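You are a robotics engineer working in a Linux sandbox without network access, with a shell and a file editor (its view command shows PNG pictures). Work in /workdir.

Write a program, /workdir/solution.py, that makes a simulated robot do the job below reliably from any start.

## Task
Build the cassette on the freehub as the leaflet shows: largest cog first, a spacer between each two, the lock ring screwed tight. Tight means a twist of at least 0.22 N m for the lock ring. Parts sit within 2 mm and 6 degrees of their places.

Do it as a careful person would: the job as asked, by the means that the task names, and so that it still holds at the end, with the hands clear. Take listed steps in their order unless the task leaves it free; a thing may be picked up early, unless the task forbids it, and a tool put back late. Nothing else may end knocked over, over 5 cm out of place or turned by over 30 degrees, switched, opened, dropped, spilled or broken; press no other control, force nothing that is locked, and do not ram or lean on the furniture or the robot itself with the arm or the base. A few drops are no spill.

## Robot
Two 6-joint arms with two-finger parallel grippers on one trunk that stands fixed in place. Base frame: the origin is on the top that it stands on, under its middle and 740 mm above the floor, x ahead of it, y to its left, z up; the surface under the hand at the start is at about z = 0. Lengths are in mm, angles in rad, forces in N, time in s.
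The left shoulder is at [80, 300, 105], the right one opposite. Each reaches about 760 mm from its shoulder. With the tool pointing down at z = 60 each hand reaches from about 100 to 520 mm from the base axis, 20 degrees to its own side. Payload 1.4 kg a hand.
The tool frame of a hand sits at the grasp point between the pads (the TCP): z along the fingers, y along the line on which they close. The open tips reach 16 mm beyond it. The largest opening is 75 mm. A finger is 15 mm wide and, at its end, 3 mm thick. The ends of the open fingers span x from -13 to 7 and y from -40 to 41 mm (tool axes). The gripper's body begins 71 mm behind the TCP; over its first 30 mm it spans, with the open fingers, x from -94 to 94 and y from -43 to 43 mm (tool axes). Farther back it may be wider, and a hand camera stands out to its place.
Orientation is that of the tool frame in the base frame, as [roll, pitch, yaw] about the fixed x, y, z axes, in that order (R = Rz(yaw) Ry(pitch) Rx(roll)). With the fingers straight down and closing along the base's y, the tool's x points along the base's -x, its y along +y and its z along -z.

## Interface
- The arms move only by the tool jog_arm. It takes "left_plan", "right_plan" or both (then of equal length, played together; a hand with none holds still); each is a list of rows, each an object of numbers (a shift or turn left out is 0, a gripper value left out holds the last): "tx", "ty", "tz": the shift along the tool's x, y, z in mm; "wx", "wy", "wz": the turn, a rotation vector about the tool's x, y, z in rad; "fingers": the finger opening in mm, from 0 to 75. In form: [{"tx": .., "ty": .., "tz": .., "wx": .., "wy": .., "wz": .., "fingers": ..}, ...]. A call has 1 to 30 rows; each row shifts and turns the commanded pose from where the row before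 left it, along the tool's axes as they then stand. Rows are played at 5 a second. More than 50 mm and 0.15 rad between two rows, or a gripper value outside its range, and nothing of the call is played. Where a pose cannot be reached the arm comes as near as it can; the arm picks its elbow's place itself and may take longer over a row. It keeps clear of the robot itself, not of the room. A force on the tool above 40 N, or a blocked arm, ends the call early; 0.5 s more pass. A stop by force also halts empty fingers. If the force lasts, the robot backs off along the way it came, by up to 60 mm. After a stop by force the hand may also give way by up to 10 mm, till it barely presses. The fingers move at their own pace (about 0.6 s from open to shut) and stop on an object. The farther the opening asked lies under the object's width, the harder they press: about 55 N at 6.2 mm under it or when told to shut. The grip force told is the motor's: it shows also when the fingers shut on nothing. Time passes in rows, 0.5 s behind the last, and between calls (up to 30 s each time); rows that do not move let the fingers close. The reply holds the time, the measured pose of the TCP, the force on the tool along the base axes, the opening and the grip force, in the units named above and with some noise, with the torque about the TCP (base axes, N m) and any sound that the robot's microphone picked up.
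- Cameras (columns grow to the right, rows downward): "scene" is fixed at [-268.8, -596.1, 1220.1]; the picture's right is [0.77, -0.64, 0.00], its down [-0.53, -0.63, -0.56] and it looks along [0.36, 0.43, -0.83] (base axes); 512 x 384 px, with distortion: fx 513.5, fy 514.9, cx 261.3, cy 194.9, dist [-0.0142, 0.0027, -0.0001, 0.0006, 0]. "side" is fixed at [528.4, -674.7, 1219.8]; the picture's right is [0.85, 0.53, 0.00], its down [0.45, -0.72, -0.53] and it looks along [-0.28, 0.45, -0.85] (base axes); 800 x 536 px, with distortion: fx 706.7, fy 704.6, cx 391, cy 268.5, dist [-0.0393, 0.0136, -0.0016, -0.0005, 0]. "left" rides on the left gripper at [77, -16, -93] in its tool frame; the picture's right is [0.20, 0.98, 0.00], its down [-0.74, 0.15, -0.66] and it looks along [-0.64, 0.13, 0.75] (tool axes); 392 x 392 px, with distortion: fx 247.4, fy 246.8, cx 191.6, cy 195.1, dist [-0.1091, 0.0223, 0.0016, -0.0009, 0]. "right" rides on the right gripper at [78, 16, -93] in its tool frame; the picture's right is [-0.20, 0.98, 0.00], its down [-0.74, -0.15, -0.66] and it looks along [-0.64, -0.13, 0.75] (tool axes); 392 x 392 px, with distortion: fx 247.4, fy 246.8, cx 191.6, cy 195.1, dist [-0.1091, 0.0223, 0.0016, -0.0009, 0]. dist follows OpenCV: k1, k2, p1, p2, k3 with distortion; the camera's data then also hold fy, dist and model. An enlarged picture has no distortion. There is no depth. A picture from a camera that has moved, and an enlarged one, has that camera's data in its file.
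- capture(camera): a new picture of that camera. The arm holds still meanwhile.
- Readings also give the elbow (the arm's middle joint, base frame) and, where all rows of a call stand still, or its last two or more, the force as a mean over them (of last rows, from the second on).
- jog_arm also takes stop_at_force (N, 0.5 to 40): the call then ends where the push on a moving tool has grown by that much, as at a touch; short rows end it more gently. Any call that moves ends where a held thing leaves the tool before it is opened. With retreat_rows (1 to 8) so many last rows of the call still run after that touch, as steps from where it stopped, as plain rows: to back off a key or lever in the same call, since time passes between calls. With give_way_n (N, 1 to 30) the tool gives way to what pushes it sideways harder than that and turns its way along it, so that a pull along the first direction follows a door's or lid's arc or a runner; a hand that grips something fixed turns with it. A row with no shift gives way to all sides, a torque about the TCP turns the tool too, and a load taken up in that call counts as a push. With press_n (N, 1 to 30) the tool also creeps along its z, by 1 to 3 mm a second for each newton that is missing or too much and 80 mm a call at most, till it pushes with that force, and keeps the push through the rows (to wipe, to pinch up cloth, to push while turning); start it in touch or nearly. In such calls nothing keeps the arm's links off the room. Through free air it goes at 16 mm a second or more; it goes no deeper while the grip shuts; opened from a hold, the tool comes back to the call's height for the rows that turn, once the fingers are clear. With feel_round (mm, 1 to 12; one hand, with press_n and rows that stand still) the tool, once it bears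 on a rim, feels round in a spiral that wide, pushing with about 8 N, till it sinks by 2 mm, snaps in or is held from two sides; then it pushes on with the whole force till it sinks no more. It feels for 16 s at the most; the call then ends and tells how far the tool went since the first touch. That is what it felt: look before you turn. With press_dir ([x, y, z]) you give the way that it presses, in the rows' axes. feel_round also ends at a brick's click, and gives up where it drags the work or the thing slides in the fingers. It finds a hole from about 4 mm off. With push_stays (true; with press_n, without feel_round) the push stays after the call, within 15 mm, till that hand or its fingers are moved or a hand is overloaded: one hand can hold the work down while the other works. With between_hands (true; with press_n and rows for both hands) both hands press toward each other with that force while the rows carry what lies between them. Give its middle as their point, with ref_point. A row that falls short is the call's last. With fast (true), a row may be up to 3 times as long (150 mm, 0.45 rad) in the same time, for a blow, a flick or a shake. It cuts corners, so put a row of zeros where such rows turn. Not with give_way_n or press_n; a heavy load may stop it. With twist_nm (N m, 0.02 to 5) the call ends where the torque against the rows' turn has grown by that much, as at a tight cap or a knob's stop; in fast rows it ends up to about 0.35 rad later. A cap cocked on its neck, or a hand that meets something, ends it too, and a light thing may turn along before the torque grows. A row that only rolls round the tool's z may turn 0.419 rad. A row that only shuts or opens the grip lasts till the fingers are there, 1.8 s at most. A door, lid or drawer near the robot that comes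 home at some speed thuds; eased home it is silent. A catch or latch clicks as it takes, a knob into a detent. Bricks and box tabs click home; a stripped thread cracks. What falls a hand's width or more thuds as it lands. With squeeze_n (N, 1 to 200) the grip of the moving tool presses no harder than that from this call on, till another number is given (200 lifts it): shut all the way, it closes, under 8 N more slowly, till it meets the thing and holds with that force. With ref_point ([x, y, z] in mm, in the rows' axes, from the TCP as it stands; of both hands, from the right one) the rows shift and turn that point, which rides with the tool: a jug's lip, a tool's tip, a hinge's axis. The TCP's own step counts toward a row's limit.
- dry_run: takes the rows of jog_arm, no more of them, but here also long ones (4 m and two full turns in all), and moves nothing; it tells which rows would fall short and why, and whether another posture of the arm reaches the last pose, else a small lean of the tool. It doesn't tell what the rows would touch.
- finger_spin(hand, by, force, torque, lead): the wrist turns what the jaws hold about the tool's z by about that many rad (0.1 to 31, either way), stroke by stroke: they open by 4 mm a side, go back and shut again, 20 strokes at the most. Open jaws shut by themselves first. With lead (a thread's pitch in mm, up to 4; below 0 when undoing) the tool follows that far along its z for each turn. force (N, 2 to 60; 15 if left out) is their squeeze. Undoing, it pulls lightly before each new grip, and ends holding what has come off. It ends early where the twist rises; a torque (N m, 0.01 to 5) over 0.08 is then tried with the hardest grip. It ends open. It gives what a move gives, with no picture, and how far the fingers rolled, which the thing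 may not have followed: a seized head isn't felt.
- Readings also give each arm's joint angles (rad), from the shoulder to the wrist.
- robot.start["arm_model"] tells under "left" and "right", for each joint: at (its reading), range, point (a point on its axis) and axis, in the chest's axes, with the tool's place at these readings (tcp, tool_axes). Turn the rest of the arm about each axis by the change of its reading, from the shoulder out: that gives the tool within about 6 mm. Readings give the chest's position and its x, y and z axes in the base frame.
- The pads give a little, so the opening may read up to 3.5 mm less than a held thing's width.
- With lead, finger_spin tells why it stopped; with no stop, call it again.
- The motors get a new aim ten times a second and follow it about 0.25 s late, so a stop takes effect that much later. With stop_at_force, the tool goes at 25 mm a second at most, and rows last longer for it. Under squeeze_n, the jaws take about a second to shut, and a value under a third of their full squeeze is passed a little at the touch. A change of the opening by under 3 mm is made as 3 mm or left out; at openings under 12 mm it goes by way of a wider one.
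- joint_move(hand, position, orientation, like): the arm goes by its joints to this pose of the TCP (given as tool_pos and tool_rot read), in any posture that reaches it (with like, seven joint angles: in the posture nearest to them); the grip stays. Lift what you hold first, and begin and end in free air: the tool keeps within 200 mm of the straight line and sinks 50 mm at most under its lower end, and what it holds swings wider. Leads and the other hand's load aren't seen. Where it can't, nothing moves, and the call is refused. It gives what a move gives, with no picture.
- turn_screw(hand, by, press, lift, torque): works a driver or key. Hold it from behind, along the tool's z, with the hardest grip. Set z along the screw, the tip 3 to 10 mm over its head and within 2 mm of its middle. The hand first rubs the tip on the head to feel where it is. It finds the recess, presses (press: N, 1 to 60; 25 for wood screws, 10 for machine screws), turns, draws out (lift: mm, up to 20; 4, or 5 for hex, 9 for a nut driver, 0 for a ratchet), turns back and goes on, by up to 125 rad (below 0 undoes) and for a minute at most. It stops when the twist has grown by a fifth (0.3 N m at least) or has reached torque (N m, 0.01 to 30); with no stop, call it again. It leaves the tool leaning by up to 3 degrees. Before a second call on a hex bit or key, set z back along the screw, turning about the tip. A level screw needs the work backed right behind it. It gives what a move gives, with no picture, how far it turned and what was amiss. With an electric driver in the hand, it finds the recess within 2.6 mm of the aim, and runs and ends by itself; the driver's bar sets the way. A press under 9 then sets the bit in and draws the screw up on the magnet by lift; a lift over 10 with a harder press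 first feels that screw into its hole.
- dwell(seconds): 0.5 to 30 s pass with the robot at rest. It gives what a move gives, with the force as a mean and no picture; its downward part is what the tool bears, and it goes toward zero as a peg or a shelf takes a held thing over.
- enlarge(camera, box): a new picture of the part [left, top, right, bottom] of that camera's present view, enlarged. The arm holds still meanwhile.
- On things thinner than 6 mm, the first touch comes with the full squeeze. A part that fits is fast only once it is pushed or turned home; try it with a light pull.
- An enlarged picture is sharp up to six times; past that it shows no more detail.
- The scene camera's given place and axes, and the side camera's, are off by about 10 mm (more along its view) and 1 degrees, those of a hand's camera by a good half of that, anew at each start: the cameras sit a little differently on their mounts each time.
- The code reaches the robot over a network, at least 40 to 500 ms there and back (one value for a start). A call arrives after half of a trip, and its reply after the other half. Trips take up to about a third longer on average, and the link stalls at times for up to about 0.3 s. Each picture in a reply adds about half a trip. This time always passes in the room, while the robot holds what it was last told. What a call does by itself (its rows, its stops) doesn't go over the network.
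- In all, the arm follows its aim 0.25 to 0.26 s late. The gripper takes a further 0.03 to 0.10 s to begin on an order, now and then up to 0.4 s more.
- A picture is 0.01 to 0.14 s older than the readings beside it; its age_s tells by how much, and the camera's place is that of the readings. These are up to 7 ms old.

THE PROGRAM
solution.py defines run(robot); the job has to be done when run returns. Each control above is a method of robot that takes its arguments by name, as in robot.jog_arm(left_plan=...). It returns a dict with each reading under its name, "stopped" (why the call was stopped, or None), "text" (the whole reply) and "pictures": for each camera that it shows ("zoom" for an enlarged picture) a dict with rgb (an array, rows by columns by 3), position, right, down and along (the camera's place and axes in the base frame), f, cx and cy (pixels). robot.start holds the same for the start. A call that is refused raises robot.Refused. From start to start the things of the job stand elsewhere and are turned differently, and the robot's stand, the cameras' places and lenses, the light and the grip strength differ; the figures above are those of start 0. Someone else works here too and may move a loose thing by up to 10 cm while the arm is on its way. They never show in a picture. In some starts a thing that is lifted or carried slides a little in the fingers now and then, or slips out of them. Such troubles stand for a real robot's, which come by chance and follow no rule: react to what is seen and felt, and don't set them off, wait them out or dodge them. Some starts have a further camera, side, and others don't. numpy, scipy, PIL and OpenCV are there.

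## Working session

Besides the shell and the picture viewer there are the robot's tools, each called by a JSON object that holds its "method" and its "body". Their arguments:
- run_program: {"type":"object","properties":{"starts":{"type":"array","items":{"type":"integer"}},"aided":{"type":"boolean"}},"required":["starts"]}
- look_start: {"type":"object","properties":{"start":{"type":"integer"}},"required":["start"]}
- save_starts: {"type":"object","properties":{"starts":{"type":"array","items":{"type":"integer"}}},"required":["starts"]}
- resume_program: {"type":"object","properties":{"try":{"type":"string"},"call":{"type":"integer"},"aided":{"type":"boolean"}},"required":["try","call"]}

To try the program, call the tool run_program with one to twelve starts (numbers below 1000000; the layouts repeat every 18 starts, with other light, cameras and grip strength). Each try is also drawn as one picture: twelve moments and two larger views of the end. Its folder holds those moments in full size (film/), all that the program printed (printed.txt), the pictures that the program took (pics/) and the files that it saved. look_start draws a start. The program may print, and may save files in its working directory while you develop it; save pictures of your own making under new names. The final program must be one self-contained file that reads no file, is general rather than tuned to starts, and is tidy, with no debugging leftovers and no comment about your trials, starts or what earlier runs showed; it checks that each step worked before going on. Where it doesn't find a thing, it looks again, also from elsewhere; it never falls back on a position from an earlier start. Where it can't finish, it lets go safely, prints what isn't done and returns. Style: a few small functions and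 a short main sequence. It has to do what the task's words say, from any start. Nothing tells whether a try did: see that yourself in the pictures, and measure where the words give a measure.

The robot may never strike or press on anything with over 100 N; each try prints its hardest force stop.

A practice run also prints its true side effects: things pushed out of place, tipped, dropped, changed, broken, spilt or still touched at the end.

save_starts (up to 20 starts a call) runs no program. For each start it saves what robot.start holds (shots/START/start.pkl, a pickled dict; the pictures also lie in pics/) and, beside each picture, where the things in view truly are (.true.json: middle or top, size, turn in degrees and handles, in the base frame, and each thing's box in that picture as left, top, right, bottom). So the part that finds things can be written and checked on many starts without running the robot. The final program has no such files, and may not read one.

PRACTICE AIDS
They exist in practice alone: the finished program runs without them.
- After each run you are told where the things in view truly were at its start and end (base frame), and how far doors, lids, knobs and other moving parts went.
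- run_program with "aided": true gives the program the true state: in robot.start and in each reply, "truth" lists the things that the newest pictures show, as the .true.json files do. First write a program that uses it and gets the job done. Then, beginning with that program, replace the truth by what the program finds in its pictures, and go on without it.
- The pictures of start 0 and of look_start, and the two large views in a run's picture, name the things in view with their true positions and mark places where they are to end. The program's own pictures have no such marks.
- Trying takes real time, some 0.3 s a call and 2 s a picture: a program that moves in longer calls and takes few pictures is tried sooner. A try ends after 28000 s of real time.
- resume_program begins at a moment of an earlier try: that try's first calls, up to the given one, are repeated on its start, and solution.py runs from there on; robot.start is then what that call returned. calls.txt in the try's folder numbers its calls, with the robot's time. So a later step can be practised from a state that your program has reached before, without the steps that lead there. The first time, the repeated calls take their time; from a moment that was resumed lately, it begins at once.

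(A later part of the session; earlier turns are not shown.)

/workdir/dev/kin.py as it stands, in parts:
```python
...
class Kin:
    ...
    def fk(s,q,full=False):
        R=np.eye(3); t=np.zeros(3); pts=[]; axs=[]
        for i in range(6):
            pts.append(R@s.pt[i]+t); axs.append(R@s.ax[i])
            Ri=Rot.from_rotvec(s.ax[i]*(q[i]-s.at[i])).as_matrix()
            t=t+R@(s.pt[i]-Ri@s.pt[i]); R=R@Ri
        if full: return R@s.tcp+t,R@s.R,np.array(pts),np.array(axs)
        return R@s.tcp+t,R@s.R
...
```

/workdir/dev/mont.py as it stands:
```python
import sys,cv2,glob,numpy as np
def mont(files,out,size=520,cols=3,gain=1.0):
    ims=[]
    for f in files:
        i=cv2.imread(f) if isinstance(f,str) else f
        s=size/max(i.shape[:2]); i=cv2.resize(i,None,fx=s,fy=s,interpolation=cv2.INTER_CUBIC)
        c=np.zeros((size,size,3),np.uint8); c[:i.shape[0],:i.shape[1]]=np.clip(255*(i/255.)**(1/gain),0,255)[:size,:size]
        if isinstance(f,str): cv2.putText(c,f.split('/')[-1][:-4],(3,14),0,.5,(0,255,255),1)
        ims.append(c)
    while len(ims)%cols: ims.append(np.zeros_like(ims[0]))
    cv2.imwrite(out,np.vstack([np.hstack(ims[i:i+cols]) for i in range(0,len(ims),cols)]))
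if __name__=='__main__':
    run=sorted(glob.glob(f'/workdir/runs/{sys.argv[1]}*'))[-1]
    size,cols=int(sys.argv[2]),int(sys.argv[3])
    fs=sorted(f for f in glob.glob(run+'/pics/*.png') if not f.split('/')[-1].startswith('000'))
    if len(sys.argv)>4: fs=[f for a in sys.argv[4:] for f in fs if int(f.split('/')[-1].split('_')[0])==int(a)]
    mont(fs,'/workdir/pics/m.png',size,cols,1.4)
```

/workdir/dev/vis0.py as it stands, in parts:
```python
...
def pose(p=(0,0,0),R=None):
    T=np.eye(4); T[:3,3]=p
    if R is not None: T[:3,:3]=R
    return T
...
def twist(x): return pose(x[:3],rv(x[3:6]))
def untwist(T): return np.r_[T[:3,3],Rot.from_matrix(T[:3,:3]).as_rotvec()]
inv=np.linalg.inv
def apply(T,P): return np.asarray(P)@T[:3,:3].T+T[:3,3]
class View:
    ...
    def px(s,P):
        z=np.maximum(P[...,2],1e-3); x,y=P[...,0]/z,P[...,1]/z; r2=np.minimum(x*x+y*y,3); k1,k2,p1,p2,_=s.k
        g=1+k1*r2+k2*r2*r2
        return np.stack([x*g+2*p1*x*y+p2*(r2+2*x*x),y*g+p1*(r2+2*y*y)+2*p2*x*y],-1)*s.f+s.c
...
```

View /workdir/pics/m.png

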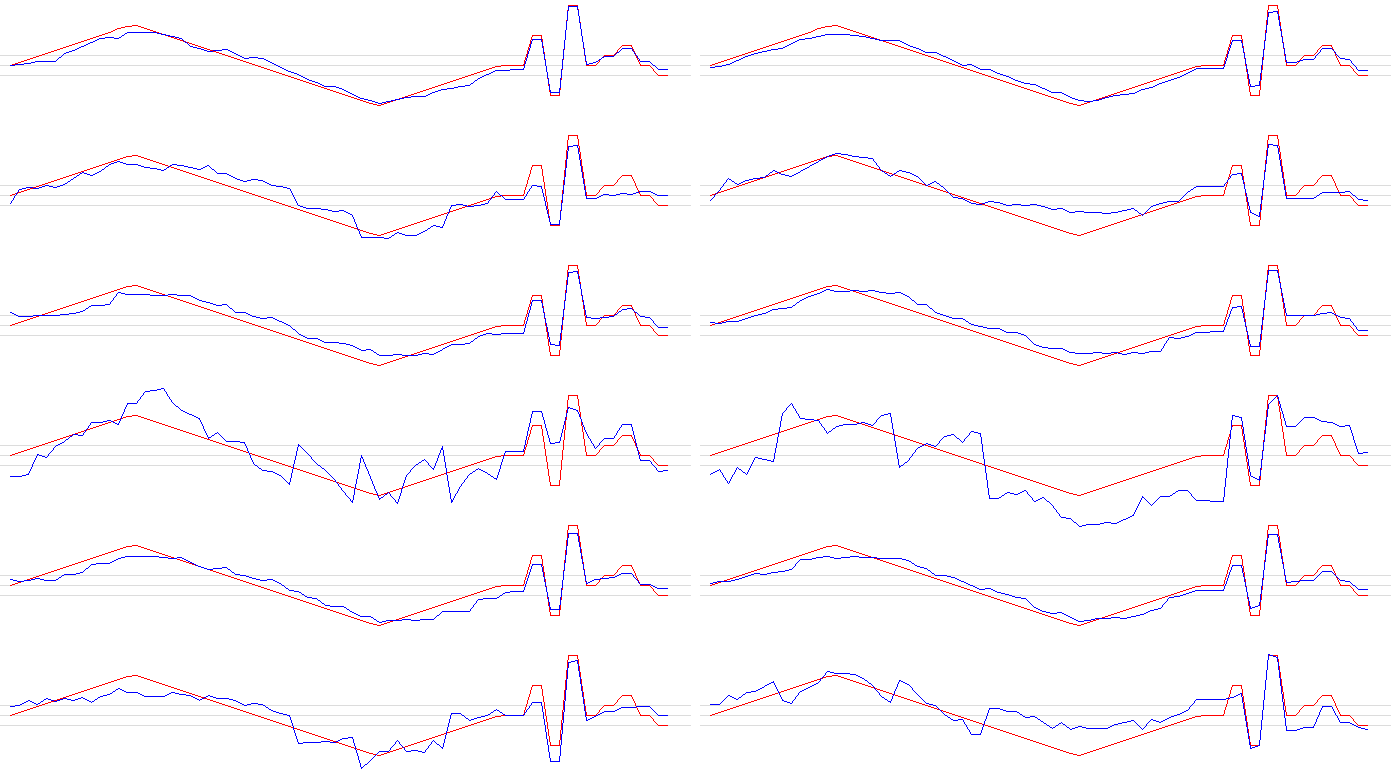

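```bash
cd /workdir/dev
cat > t10.py <<'E'
from t6 import *
from kin import Kin,J
data=pickle.load(open('arm.pkl','rb'))
def apex(views,ws,M):
    L=np.stack([cv2.GaussianBlur(v.img,(0,0),1) for v in views]); L/=np.median(L[:,:60].reshape(len(L),-1,3),1)[:,None,None]/np.median(L[:,:60])
    out=[]
    for i,(v,w) in enumerate(zip(views,ws)):
        d=np.min([np.linalg.norm(L[i]-L[j],axis=2) for j in range(len(L)) if j!=i],0)
        m=cv2.morphologyEx((d>.045).astype(np.uint8),cv2.MORPH_OPEN,np.ones((3,3),np.uint8))
        n,lab,st,_=cv2.connectedComponentsWithStats(m); ys,xs=np.nonzero((m>0)&(st[lab,4]>100)); P=np.c_[xs,ys]
        for s in((1,-1) if w>5 else (0,)):
            tip=np.array([5,s*(w/2+1),16.]); u=v.px(apply(inv(M),tip)); up=v.px(apply(inv(M),tip+[0,0,1]))-u; up/=np.linalg.norm(up)
            Q=P[(np.abs(P-u)<[min(70,max(w*1.5,70*(w<5))),70]).all(1)]
            if not len(Q): continue
            h=Q@up; top=Q[h>h.max()-3]; c=top.mean(0); out.append((s*(w/2+1),c+up*(h.max()-c@up),v))
    return out
for (run,h),(K,D) in data.items():
    F=[l for l in pickle.load(open(run,'rb')) if l['tag']=='finger' and l['box'] is not None and l['cam']==h]
    M=D[0]['M']; A=apex([View(l['pic']) for l in F],[l['r'][h+'_gripper_width'] for l in F],M)
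    def res(d,x,mode):
        dq=x[:6]*[0,1,1,1,1,1]+('g' in mode)*x[12:18]*d['g']
        B=pose([60,300 if h=='left' else -300,0]); B=B@twist(x[18:24]*([1]*6 if 'B' in mode else [1,1,1,0,0,1] if 'b' in mode else [0,0,0,0,0,1]))@inv(B)
        Tt=B@pose(*K.fk(d['q']+dq))@inv(pose(*K.fk(d['q'])))@d['Tt']@twist(x[6:12]); E=untwist(inv(Tt)@d['Tc']@inv(d['M']))
        return np.r_[E[:3],np.degrees(E[3:])]
    print(run[8:-8],h)
    for mode in('','b','Bg'):
        f=lambda x:np.r_[np.concatenate([res(d,x,mode)*[1,1,1,3,3,3] for d in D]),x[:6]*10,x[6:9]*.05,x[9:12]*20,x[12:18]*100,x[18:21]*.05,x[21:]*20]
        o=least_squares(f,np.zeros(24),loss='cauchy',f_scale=1.5,x_scale=[.01]*6+[1]*3+[.01]*9+[1]*3+[.01]*3); E=np.array([res(d,o.x,mode) for d in D])
        print('  %2s med'%mode,np.median(np.abs(E),0),np.linalg.norm(E[:,:3],axis=1).max().round(1),'off',np.degrees(o.x[1:6]).round(1),'mount',o.x[6:9].round(1),'base',o.x[18:21].round(1),np.degrees(o.x[21:]).round(1),np.degrees(o.x[13:17]).round(2))
        if mode=='b': xm=o.x[6:12]
    Mt=twist(xm)@M
    g=lambda p:np.concatenate([v.px(apply(inv(Mt),p+[0,y,0]))-u for y,u,v in A])
    o=least_squares(g,[5,0,16.],loss='cauchy'); print('      apex',o.x,len(A),np.abs(o.fun).max().round(1),np.median(np.abs(o.fun)).round(2))
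E
python3 t10.py
```

```text
007_start15 left
     med [0.37 0.22 0.96 0.24 0.2  0.15] 2.6 off [ 0.1  0.  -0.1 -0.  -2.4] mount [ 1.8 -3.7 -7.1] base [0. 0. 0.] [ 0.   0.  -0.2] [0. 0. 0. 0.]
   b med [0.28 0.51 0.53 0.14 0.16 0.12] 2.1 off [ 0.3  0.4 -0.6 -0.3 -3. ] mount [ 1.9 -4.2 -6.5] base [-4.2 -1.6  2.6] [0.  0.  0.7] [0. 0. 0. 0.]
  Bg med [0.19 0.15 0.28 0.09 0.07 0.12] 1.2 off [ 0.3 -0.9 -1.  -0.7 -2.3] mount [ 1.7 -3.4 -4.5] base [-0.7  4.8  5.5] [ 0.8 -0.5  0.2] [-0.01  0.21  0.12  0.22]
      apex [ 4.26 -0.16 14.72] 7 1.6 0.86
007_start15 right
     med [1.39 0.41 0.5  0.38 0.29 0.1 ] 4.8 off [ 1.  -0.9  3.5 -2.4 -0.2] mount [-8.1  2.3  4.6] base [0. 0. 0.] [ 0.   0.  -2.7] [0. 0. 0. 0.]
   b med [0.71 0.46 0.61 0.3  0.24 0.14] 3.5 off [ 0.2 -0.6  3.9 -1.9  0.8] mount [-8.4  3.1  0.5] base [10.1 -1.2 -6.3] [ 0.   0.  -1.2] [-0.  0.  0. -0.]
  Bg med [0.46 0.2  0.35 0.08 0.09 0.1 ] 2.4 off [-0.6 -1.1  3.1 -2.5  1.5] mount [-7.6  1.1  1.7] base [13.9 -8.1 -1.9] [-1.2 -0.6 -0.6] [0.05 0.16 0.31 0.1 ]
      apex [ 6.68  3.01 13.28] 7 1.8 0.7
008_start0 left
     med [0.9  0.2  1.01 0.12 0.22 0.2 ] 4.3 off [ 0.3 -0.1  0.5  1.  -0.4] mount [  6.2   0.2 -10.9] base [0. 0. 0.] [ 0.   0.  -0.4] [0. 0. 0. 0.]
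   b med [0.5  0.47 0.19 0.11 0.07 0.13] 2.4 off [ 1.3 -0.1 -0.2  0.7 -1.2] mount [ 6.6 -0.2 -9.2] base [-7.5  1.4  6.2] [0.  0.  0.7] [ 0. -0.  0. -0.]
  Bg med [0.31 0.18 0.24 0.05 0.16 0.12] 1.0 off [ 0.4 -1.3  0.1  0.1 -0.7] mount [  5.9   0.4 -10.3] base [-1.5  3.7  4. ] [ 0.9 -0.5  0.4] [-0.01  0.22  0.05  0.09]
      apex [ 5.96  0.11 18.33] 7 1.3 0.37
008_start0 right
     med [0.72 0.6  0.6  0.29 0.38 0.26] 3.0 off [ 0.4 -0.8  1.9 -1.4 -3.4] mount [ 0.3 -0.   1.1] base [0. 0. 0.] [ 0.   0.  -1.1] [0. 0. 0. 0.]
   b med [0.49 0.56 0.25 0.32 0.33 0.22] 2.4 off [ 0.1 -0.2  1.7 -1.4 -3.4] mount [ 1.1 -0.1 -2. ] base [ 2.   2.3 -0.8] [ 0.   0.  -1.1] [-0.  0.  0. -0.]
  Bg med [0.41 0.3  0.27 0.14 0.08 0.14] 1.3 off [-0.  -0.5  1.2 -1.6 -2.8] mount [ 0.6 -1.3 -0.7] base [ 5.  -2.6  2.1] [-0.7 -0.4 -0.4] [-0.    0.1   0.45  0.46]
      apex [ 5.45 -0.05 16.54] 7 15.7 1.31
008_start14 left
     med [0.66 1.02 1.82 0.28 0.17 0.18] 7.2 off [ 1.3 -2.1  2.9  0.8 -2.4] mount [ 6.4 -4.5  3.3] base [0. 0. 0.] [ 0.  0. -0.] [0. 0. 0. 0.]
   b med [0.65 0.48 0.54 0.14 0.05 0.16] 3.0 off [ 0.1  0.1  2.   0.5 -2.9] mount [ 6.8 -5.6 -3.6] base [ 4.6 -6.3  1.5] [0.  0.  0.7] [-0.  0.  0. -0.]
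  Bg med [0.29 0.32 0.44 0.06 0.08 0.18] 1.3 off [ 0.2 -1.2  2.2  0.2 -2.4] mount [ 6.9 -4.8 -5.3] base [10.  -3.5 -1.3] [ 0.4 -0.9  0.2] [ 0.    0.24  0.26 -0.07]
      apex [ 4.18 -0.47 17.45] 7 2.5 0.36
008_start14 right
     med [0.36 0.8  1.03 0.14 0.2  0.22] 5.5 off [ 1.2 -1.8  3.7 -1.  -3.1] mount [-2.5 -1.4 12.3] base [0. 0. 0.] [ 0.   0.  -1.6] [0. 0. 0. 0.]
   b med [0.54 0.76 1.02 0.14 0.16 0.24] 5.4 off [ 0.2 -0.1  3.1 -1.  -2.9] mount [-4.  -2.4  9.5] base [ 2.2  3.4 -2.6] [ 0.   0.  -1.3] [-0.  0. -0.  0.]
  Bg med [0.58 0.35 0.38 0.03 0.11 0.16] 8.1 off [-0.7  0.3  1.2 -2.6 -1.9] mount [-5.3 -3.9 12.1] base [10.6 -8.5  4.5] [-1.6 -0.8 -0.6] [ 0.02  0.12  0.84 -0.08]
      apex [ 6.9   1.82 17.29] 7 2.4 0.63
008_start17 left
     med [0.51 0.51 3.22 0.17 0.16 0.08] 13.4 off [ 3.2 -3.   3.8  1.1  1.3] mount [-10.2   0.2  14.2] base [0. 0. 0.] [0.  0.  0.8] [0. 0. 0. 0.]
   b med [0.45 0.51 0.44 0.05 0.25 0.08] 4.2 off [ 0.2 -0.3  4.   1.1  1.6] mount [-7.  -0.8  9.1] base [15.5 -1.5 -3.1] [0.  0.  0.4] [ 0. -0.  0. -0.]
  Bg med [0.41 0.21 0.25 0.08 0.1  0.13] 1.1 off [-0.1 -2.6  4.1  0.6  1.9] mount [-8.6 -0.8 11.6] base [15.3  1.6 -1.1] [ 0.5 -0.   0.1] [0.04 0.38 0.29 0.32]
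      apex [ 6.88  1.76 16.05] 7 1.9 0.69
008_start17 right
     med [0.59 0.62 1.28 0.21 0.21 0.11] 8.4 off [ 1.2 -1.1  1.5  1.9 -1.5] mount [-4.9  1.2 -6.3] base [0. 0. 0.] [ 0.   0.  -0.1] [0. 0. 0. 0.]
   b med [0.31 0.37 0.65 0.14 0.19 0.11] 7.8 off [ 0.1  0.3  1.5  2.  -1.4] mount [-4.7  1.4 -6. ] base [ 4.4  4.1 -0.1] [0.  0.  0.1] [ 0.  0. -0.  0.]
  Bg med [0.2  0.35 0.44 0.06 0.12 0.08] 7.8 off [-0.7 -0.4  1.4  1.6 -1.2] mount [-4.7  1.3 -5.7] base [ 4.  -1.   1.1] [-1.4  0.3  0.1] [-0.02  0.05  0.13 -0.05]
      apex [ 4.79  1.56 14.37] 7 2.4 0.74
008_start6 left
     med [4.88 2.92 3.71 0.16 0.28 0.15] 39.8 off [-5.5 -0.2  0.1 -2.  -0.1] mount [-10.3   3.8  23.8] base [0. 0. 0.] [0.  0.  1.1] [0. 0. 0. 0.]
   b med [0.32 0.26 0.29 0.1  0.22 0.16] 2.2 off [ 0.1 -0.3 -5.3 -2.3 -0.4] mount [-1.1 -3.8  4.2] base [-28.6  -1.4   1.8] [0.  0.  1.5] [-0.  0.  0.  0.]
  Bg med [0.29 0.35 0.2  0.07 0.14 0.1 ] 1.3 off [ 0.2  0.8 -6.6 -2.4  0.1] mount [-0.9 -3.2  6.6] base [-28.    4.    7.3] [ 0.5 -0.1  1.1] [-0.05 -0.09  0.67  0.14]
      apex [ 4.16 -1.47 15.72] 7 2.3 0.37
008_start6 right
     med [0.92 0.64 0.34 0.3  0.28 0.19] 8.6 off [ 1.  -1.1  2.9 -0.6  1.4] mount [-1.8  6.3  4.2] base [0. 0. 0.] [ 0.   0.  -1.7] [0. 0. 0. 0.]
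   b med [0.4  0.6  0.45 0.3  0.15 0.21] 7.9 off [ 0.7  0.3  1.8 -0.4  1.9] mount [-1.9  6.3  4.4] base [ 4.2 -1.9  5.6] [ 0.   0.  -0.9] [ 0. -0. -0. -0.]
  Bg med [0.42 0.35 0.23 0.11 0.12 0.12] 7.5 off [-0.1 -0.1  1.4 -0.8  2.4] mount [-2.2  5.5  6.1] base [ 6.7 -8.3  8. ] [-1.3  0.1 -0.5] [-0.01  0.05  0.52  0.04]
      apex [ 5.8   1.96 17.61] 7 1.2 0.39
```

```bash
cd /workdir; ls -la . dev runs; cat dev/base0.py dev/kin.py dev/base1.py
```

```text
.:
total 40
drwxr-xr-x  7 agent agent 4096 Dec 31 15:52 .
drwxr-xr-x 22 root  root  4096 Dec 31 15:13 ..
drwxr-xr-x  2 agent agent 4096 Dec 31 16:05 dev
drwxr-xr-x  2 agent agent 4096 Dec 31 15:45 pics
drwxr-xr-x 14 agent agent 4096 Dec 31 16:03 runs
drwxr-xr-x 20 agent agent 4096 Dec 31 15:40 shots
-rw-r--r--  1 agent agent 7053 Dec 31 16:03 solution.py
drwxr-xr-x  3 agent agent 4096 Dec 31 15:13 start0

dev:
total 57952
drwxr-xr-x 2 agent agent     4096 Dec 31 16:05 .
drwxr-xr-x 7 agent agent     4096 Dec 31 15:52 ..
-rw-r--r-- 1 agent agent    82313 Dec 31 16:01 arm.pkl
-rw-r--r-- 1 agent agent     3169 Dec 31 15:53 base0.py
-rw-r--r-- 1 agent agent     1772 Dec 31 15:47 base1.py
-rw-r--r-- 1 agent agent      690 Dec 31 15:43 e1.py
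-rw-r--r-- 1 agent agent      734 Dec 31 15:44 e2.py
-rw-r--r-- 1 agent agent      953 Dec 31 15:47 e3.py
-rw-r--r-- 1 agent agent      793 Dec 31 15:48 e4.py
-rw-r--r-- 1 agent agent     2476 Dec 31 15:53 e5.py
-rw-r--r-- 1 agent agent      662 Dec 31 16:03 e6.py
-rw-r--r-- 1 agent agent 59155317 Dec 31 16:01 fits.pkl
-rw-r--r-- 1 agent agent     1450 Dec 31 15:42 kin.py
-rw-r--r-- 1 agent agent     1036 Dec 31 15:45 mont.py
-rw-r--r-- 1 agent agent      672 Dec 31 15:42 t1.py
-rw-r--r-- 1 agent agent     2523 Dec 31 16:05 t10.py
-rw-r--r-- 1 agent agent      755 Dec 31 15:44 t2.py
-rw-r--r-- 1 agent agent      563 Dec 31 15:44 t3.py
-rw-r--r-- 1 agent agent      897 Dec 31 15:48 t4.py
-rw-r--r-- 1 agent agent     1631 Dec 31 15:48 t5.py
-rw-r--r-- 1 agent agent     4508 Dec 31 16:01 t6.py
-rw-r--r-- 1 agent agent      994 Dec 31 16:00 t7.py
-rw-r--r-- 1 agent agent     2119 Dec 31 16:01 t8.py
-rw-r--r-- 1 agent agent      626 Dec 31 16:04 t9.py
-rw-r--r-- 1 agent agent     3073 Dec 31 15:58 vis0.py

runs:
total 56
drwxr-xr-x 14 agent agent 4096 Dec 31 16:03 .
drwxr-xr-x  7 agent agent 4096 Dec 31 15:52 ..
drwxr-xr-x  4 agent agent 4096 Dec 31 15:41 002_start15
drwxr-xr-x  4 agent agent 4096 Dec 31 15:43 003_start15
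drwxr-xr-x  4 agent agent 4096 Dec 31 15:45 004_start15
drwxr-xr-x  4 agent agent 4096 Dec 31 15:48 005_start15
drwxr-xr-x  4 agent agent 4096 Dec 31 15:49 006_start15
drwxr-xr-x  4 agent agent 4096 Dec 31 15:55 007_start15
drwxr-xr-x  4 agent agent 4096 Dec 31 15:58 008_start0
drwxr-xr-x  4 agent agent 4096 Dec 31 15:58 008_start14
drwxr-xr-x  4 agent agent 4096 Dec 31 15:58 008_start17
drwxr-xr-x  4 agent agent 4096 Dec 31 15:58 008_start6
drwxr-xr-x  4 agent agent 4096 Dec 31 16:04 009_start15
drwxr-xr-x  4 agent agent 4096 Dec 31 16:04 009_start6
import numpy as np, cv2, pickle
from scipy.spatial.transform import Rotation as Rot
np.set_printoptions(precision=2,suppress=True,linewidth=200)
def frame(z,y):
    z=np.array(z,float); z/=np.linalg.norm(z); y=np.array(y,float); y-=z*(y@z); y/=np.linalg.norm(y)
    return np.array([np.cross(y,z),y,z]).T
def rv(v): return Rot.from_rotvec(v).as_matrix()
def logR(R): return Rot.from_matrix(R).as_rotvec()
class Bot:
    def __init__(s,robot):
        s.robot=robot; s.r=robot.start; s.cmd={h:s.pose(h) for h in ('left','right')}; s.log=[]
    def pose(s,h): return np.array(s.r[h+'_tool_pos'],float),Rot.from_euler('xyz',s.r[h+'_tool_rot']).as_matrix()
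    def q(s,h): return np.array(s.r[h+'_joint angles'])
    def rows(s,h,p,R,step=30,turn=0.12,n=None):
        p0,R0=s.cmd[h]; w=logR(R0.T@R)
        n=n or max(1,int(np.ceil(max(np.linalg.norm(p-p0)/step,np.linalg.norm(w)/turn))))
        out=[]
        for i in range(n):
            t=(R0@rv(w*i/n)).T@(p-p0)/n
            out.append(dict(zip(('tx','ty','tz','wx','wy','wz'),map(float,np.r_[t,w/n]))))
        s.cmd[h]=(np.array(p,float),R); return out
    def go(s,h,p,R,fingers=None,still=0,step=30,turn=.12,n=None,**kw):
        rows=s.rows(h,np.array(p,float),R,step,turn,n)+[{'tx':0.}]*still
        if fingers is not None: rows[0]=dict(rows[0],fingers=fingers)
        for i in range(0,len(rows),30):
            s.r=s.robot.jog_arm(**{h+'_plan':rows[i:i+30]},**kw)
        s.report(h); return s.r
    quiet=False
    def report(s,h):
        if s.quiet and not s.r["stopped"]: return
        pm,Rm=s.pose(h); p,R=s.cmd[h]
        print(h,'t',s.r['clock'],'at',pm,'err',pm-p,np.degrees(logR(Rm@R.T)),'F',s.r[h+'_contact_force'],'w',s.r[h+'_gripper_width'],'q',s.q(h),s.r['stopped'],list(s.r['pictures']))
    def shot(s,cam,box=None,tag=''):
        r=s.robot.capture(camera=cam) if box is None else s.robot.enlarge(camera=cam,box=[int(b) for b in box])
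        pic=r['pictures'][cam if box is None else 'zoom']
        s.log.append(dict(tag=tag,cam=cam,box=box,pic=pic,r={k:v for k,v in s.r.items() if k not in('pictures','arm_model')}))
        return pic
    def save(s): pickle.dump(s.log,open('log.pkl','wb'))
    def zoom_at(s,cam,P,size,tag=''):
        c=s.robot.start['pictures'][cam]
        if cam in('left','right'):
            p,R=s.pose(cam); p0=np.array(s.robot.start[cam+'_tool_pos']); R0=Rot.from_euler('xyz',s.robot.start[cam+'_tool_rot']).as_matrix()
            P=R0@R.T@(np.array(P)-p)+p0
        d=np.array([c['right'],c['down'],c['along']])@(np.array(P)-c['position'])
        x,y=d[:2]/d[2]; r2=x*x+y*y; k=1+c['dist'][0]*r2+c['dist'][1]*r2*r2
        u,v=c['f']*x*k+c['cx'],c['fy']*y*k+c['cy']; h=max(size/2/d[2]*c['f'],8)
        H,W=c['rgb'].shape[:2]
        u=np.clip(u,h,W-h); v=np.clip(v,h,H-h)
        return s.shot(cam,[u-h,v-h,u+h,v+h],tag)
def lookpose(hand,P,dirn,dist,yaw_ref):
    """tool pose whose camera looks at P along dirn"""
    sg=1 if hand=='right' else -1
    al=np.array([-.64,-.13*sg,.75]); al/=np.linalg.norm(al)
    Ct=frame(al,[-.2*sg,.98,0]); Cw=frame(dirn,yaw_ref); R=Cw@Ct.T
    c=np.array(P)-Cw[:,2]*dist
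    return c-R@np.array([77.5,16*sg,-93]),R
import numpy as np
from scipy.spatial.transform import Rotation as Rot
J=[0,1,3,4,5,6]
class Kin:
    def __init__(s,m,chest=(0,0,105.)):
        s.at=np.array(m['at'])[J]; s.rng=np.array(m['range'])[J]
        s.pt=np.array(m['point'])[J]+chest; s.ax=np.array(m['axis'])[J]; s.ax/=np.linalg.norm(s.ax,axis=1)[:,None]
        s.tcp=np.array(m['tcp'])+chest; s.R=Rot.from_matrix(np.array(m['tool_axes']).T).as_matrix()
    def fk(s,q,full=False):
        R=np.eye(3); t=np.zeros(3); pts=[]; axs=[]
        for i in range(6):
            pts.append(R@s.pt[i]+t); axs.append(R@s.ax[i])
            Ri=Rot.from_rotvec(s.ax[i]*(q[i]-s.at[i])).as_matrix()
            t=t+R@(s.pt[i]-Ri@s.pt[i]); R=R@Ri
        if full: return R@s.tcp+t,R@s.R,np.array(pts),np.array(axs)
        return R@s.tcp+t,R@s.R
    def ik(s,p,R,q0=None,n=60):
        q=np.array(s.at if q0 is None else q0,float)
        for _ in range(n):
            pp,RR,pts,axs=s.fk(q,True)
            e=np.r_[p-pp,200*Rot.from_matrix(R@RR.T).as_rotvec()]
            if np.abs(e).max()<0.01: break
            Jm=np.vstack([np.cross(axs,pp-pts).T,200*axs.T])
            dq=np.linalg.solve(Jm.T@Jm+25*np.eye(6),Jm.T@e)
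            q=np.clip(q+dq*min(1,0.4/np.abs(dq).max()),s.rng[:,0],s.rng[:,1])
        return q,np.linalg.norm(e)
def frame(z,y):
    z=np.array(z,float); z/=np.linalg.norm(z); y=np.array(y,float); y-=z*(y@z); y/=np.linalg.norm(y)
    return np.array([np.cross(y,z),y,z]).T
from scipy.optimize import least_squares
class Bot(Bot):
    def __init__(s,robot):
        super().__init__(robot); st=robot.start
        s.K={h:Kin(st['arm_model'][h]) for h in('left','right')}
        s.mount={}
        for h in s.K:
            c=st['pictures'][h]; p,R=s.pose(h)
            s.mount[h]=(R.T@(c['position']-p),R.T@np.array([c['right'],c['down'],c['along']]).T)
        s.qc={h:s.q(h)[J] for h in s.K}
    def goq(s,h,q,fingers=None,still=0,dq=.1,**kw):
        q0=s.qc[h]; n=max(1,int(np.ceil(np.abs(q-q0).max()/dq))); rows=[]
        for i in range(1,n+1):
            rows+=s.rows(h,*s.K[h].fk(q0+(q-q0)*i/n),step=45,turn=.14)
        rows+=[{'tx':0.}]*still
        if fingers is not None: rows[0]=dict(rows[0],fingers=fingers)
        for i in range(0,len(rows),30):
            s.r=s.robot.jog_arm(**{h+'_plan':rows[i:i+30]},**kw)
        s.qc[h]=q; s.report(h); return s.r
    def go(s,h,p,R,**kw):
        q,e=s.K[h].ik(np.array(p,float),R,s.qc[h])
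        if e>.5: print('UNREACHABLE',p,e,q)
        s.qc[h]=q
        return super().go(h,p,R,**kw)
    def viewq(s,h,P,C,zmin=170,q0=None):
        K=s.K[h]; mp,mR=s.mount[h]; P=np.array(P,float)
        def f(q):
            p,R=K.fk(q); c=p+R@mp; d=(R@mR).T@(P-c); d/=np.linalg.norm(d)
            ang=np.arccos(d[2])
            return np.r_[c-C,300*max(0,ang-.3),10*d[:2],3*max(0,zmin-p[2]),2*(q-K.at)]
        best=None
        for r in ([0,1.5,-1.5] if q0 is None else [0]):
            x=np.array([.6,.3,1.3,1.2,1.57,r]) if q0 is None else q0
            o=least_squares(f,np.clip(x,K.rng[:,0]+.07,K.rng[:,1]-.07),bounds=(K.rng[:,0]+.06,K.rng[:,1]-.06))
            if best is None or o.cost<best.cost: best=o
        print('view',best.x,best.cost,K.fk(best.x)[0])
        return best.x
```

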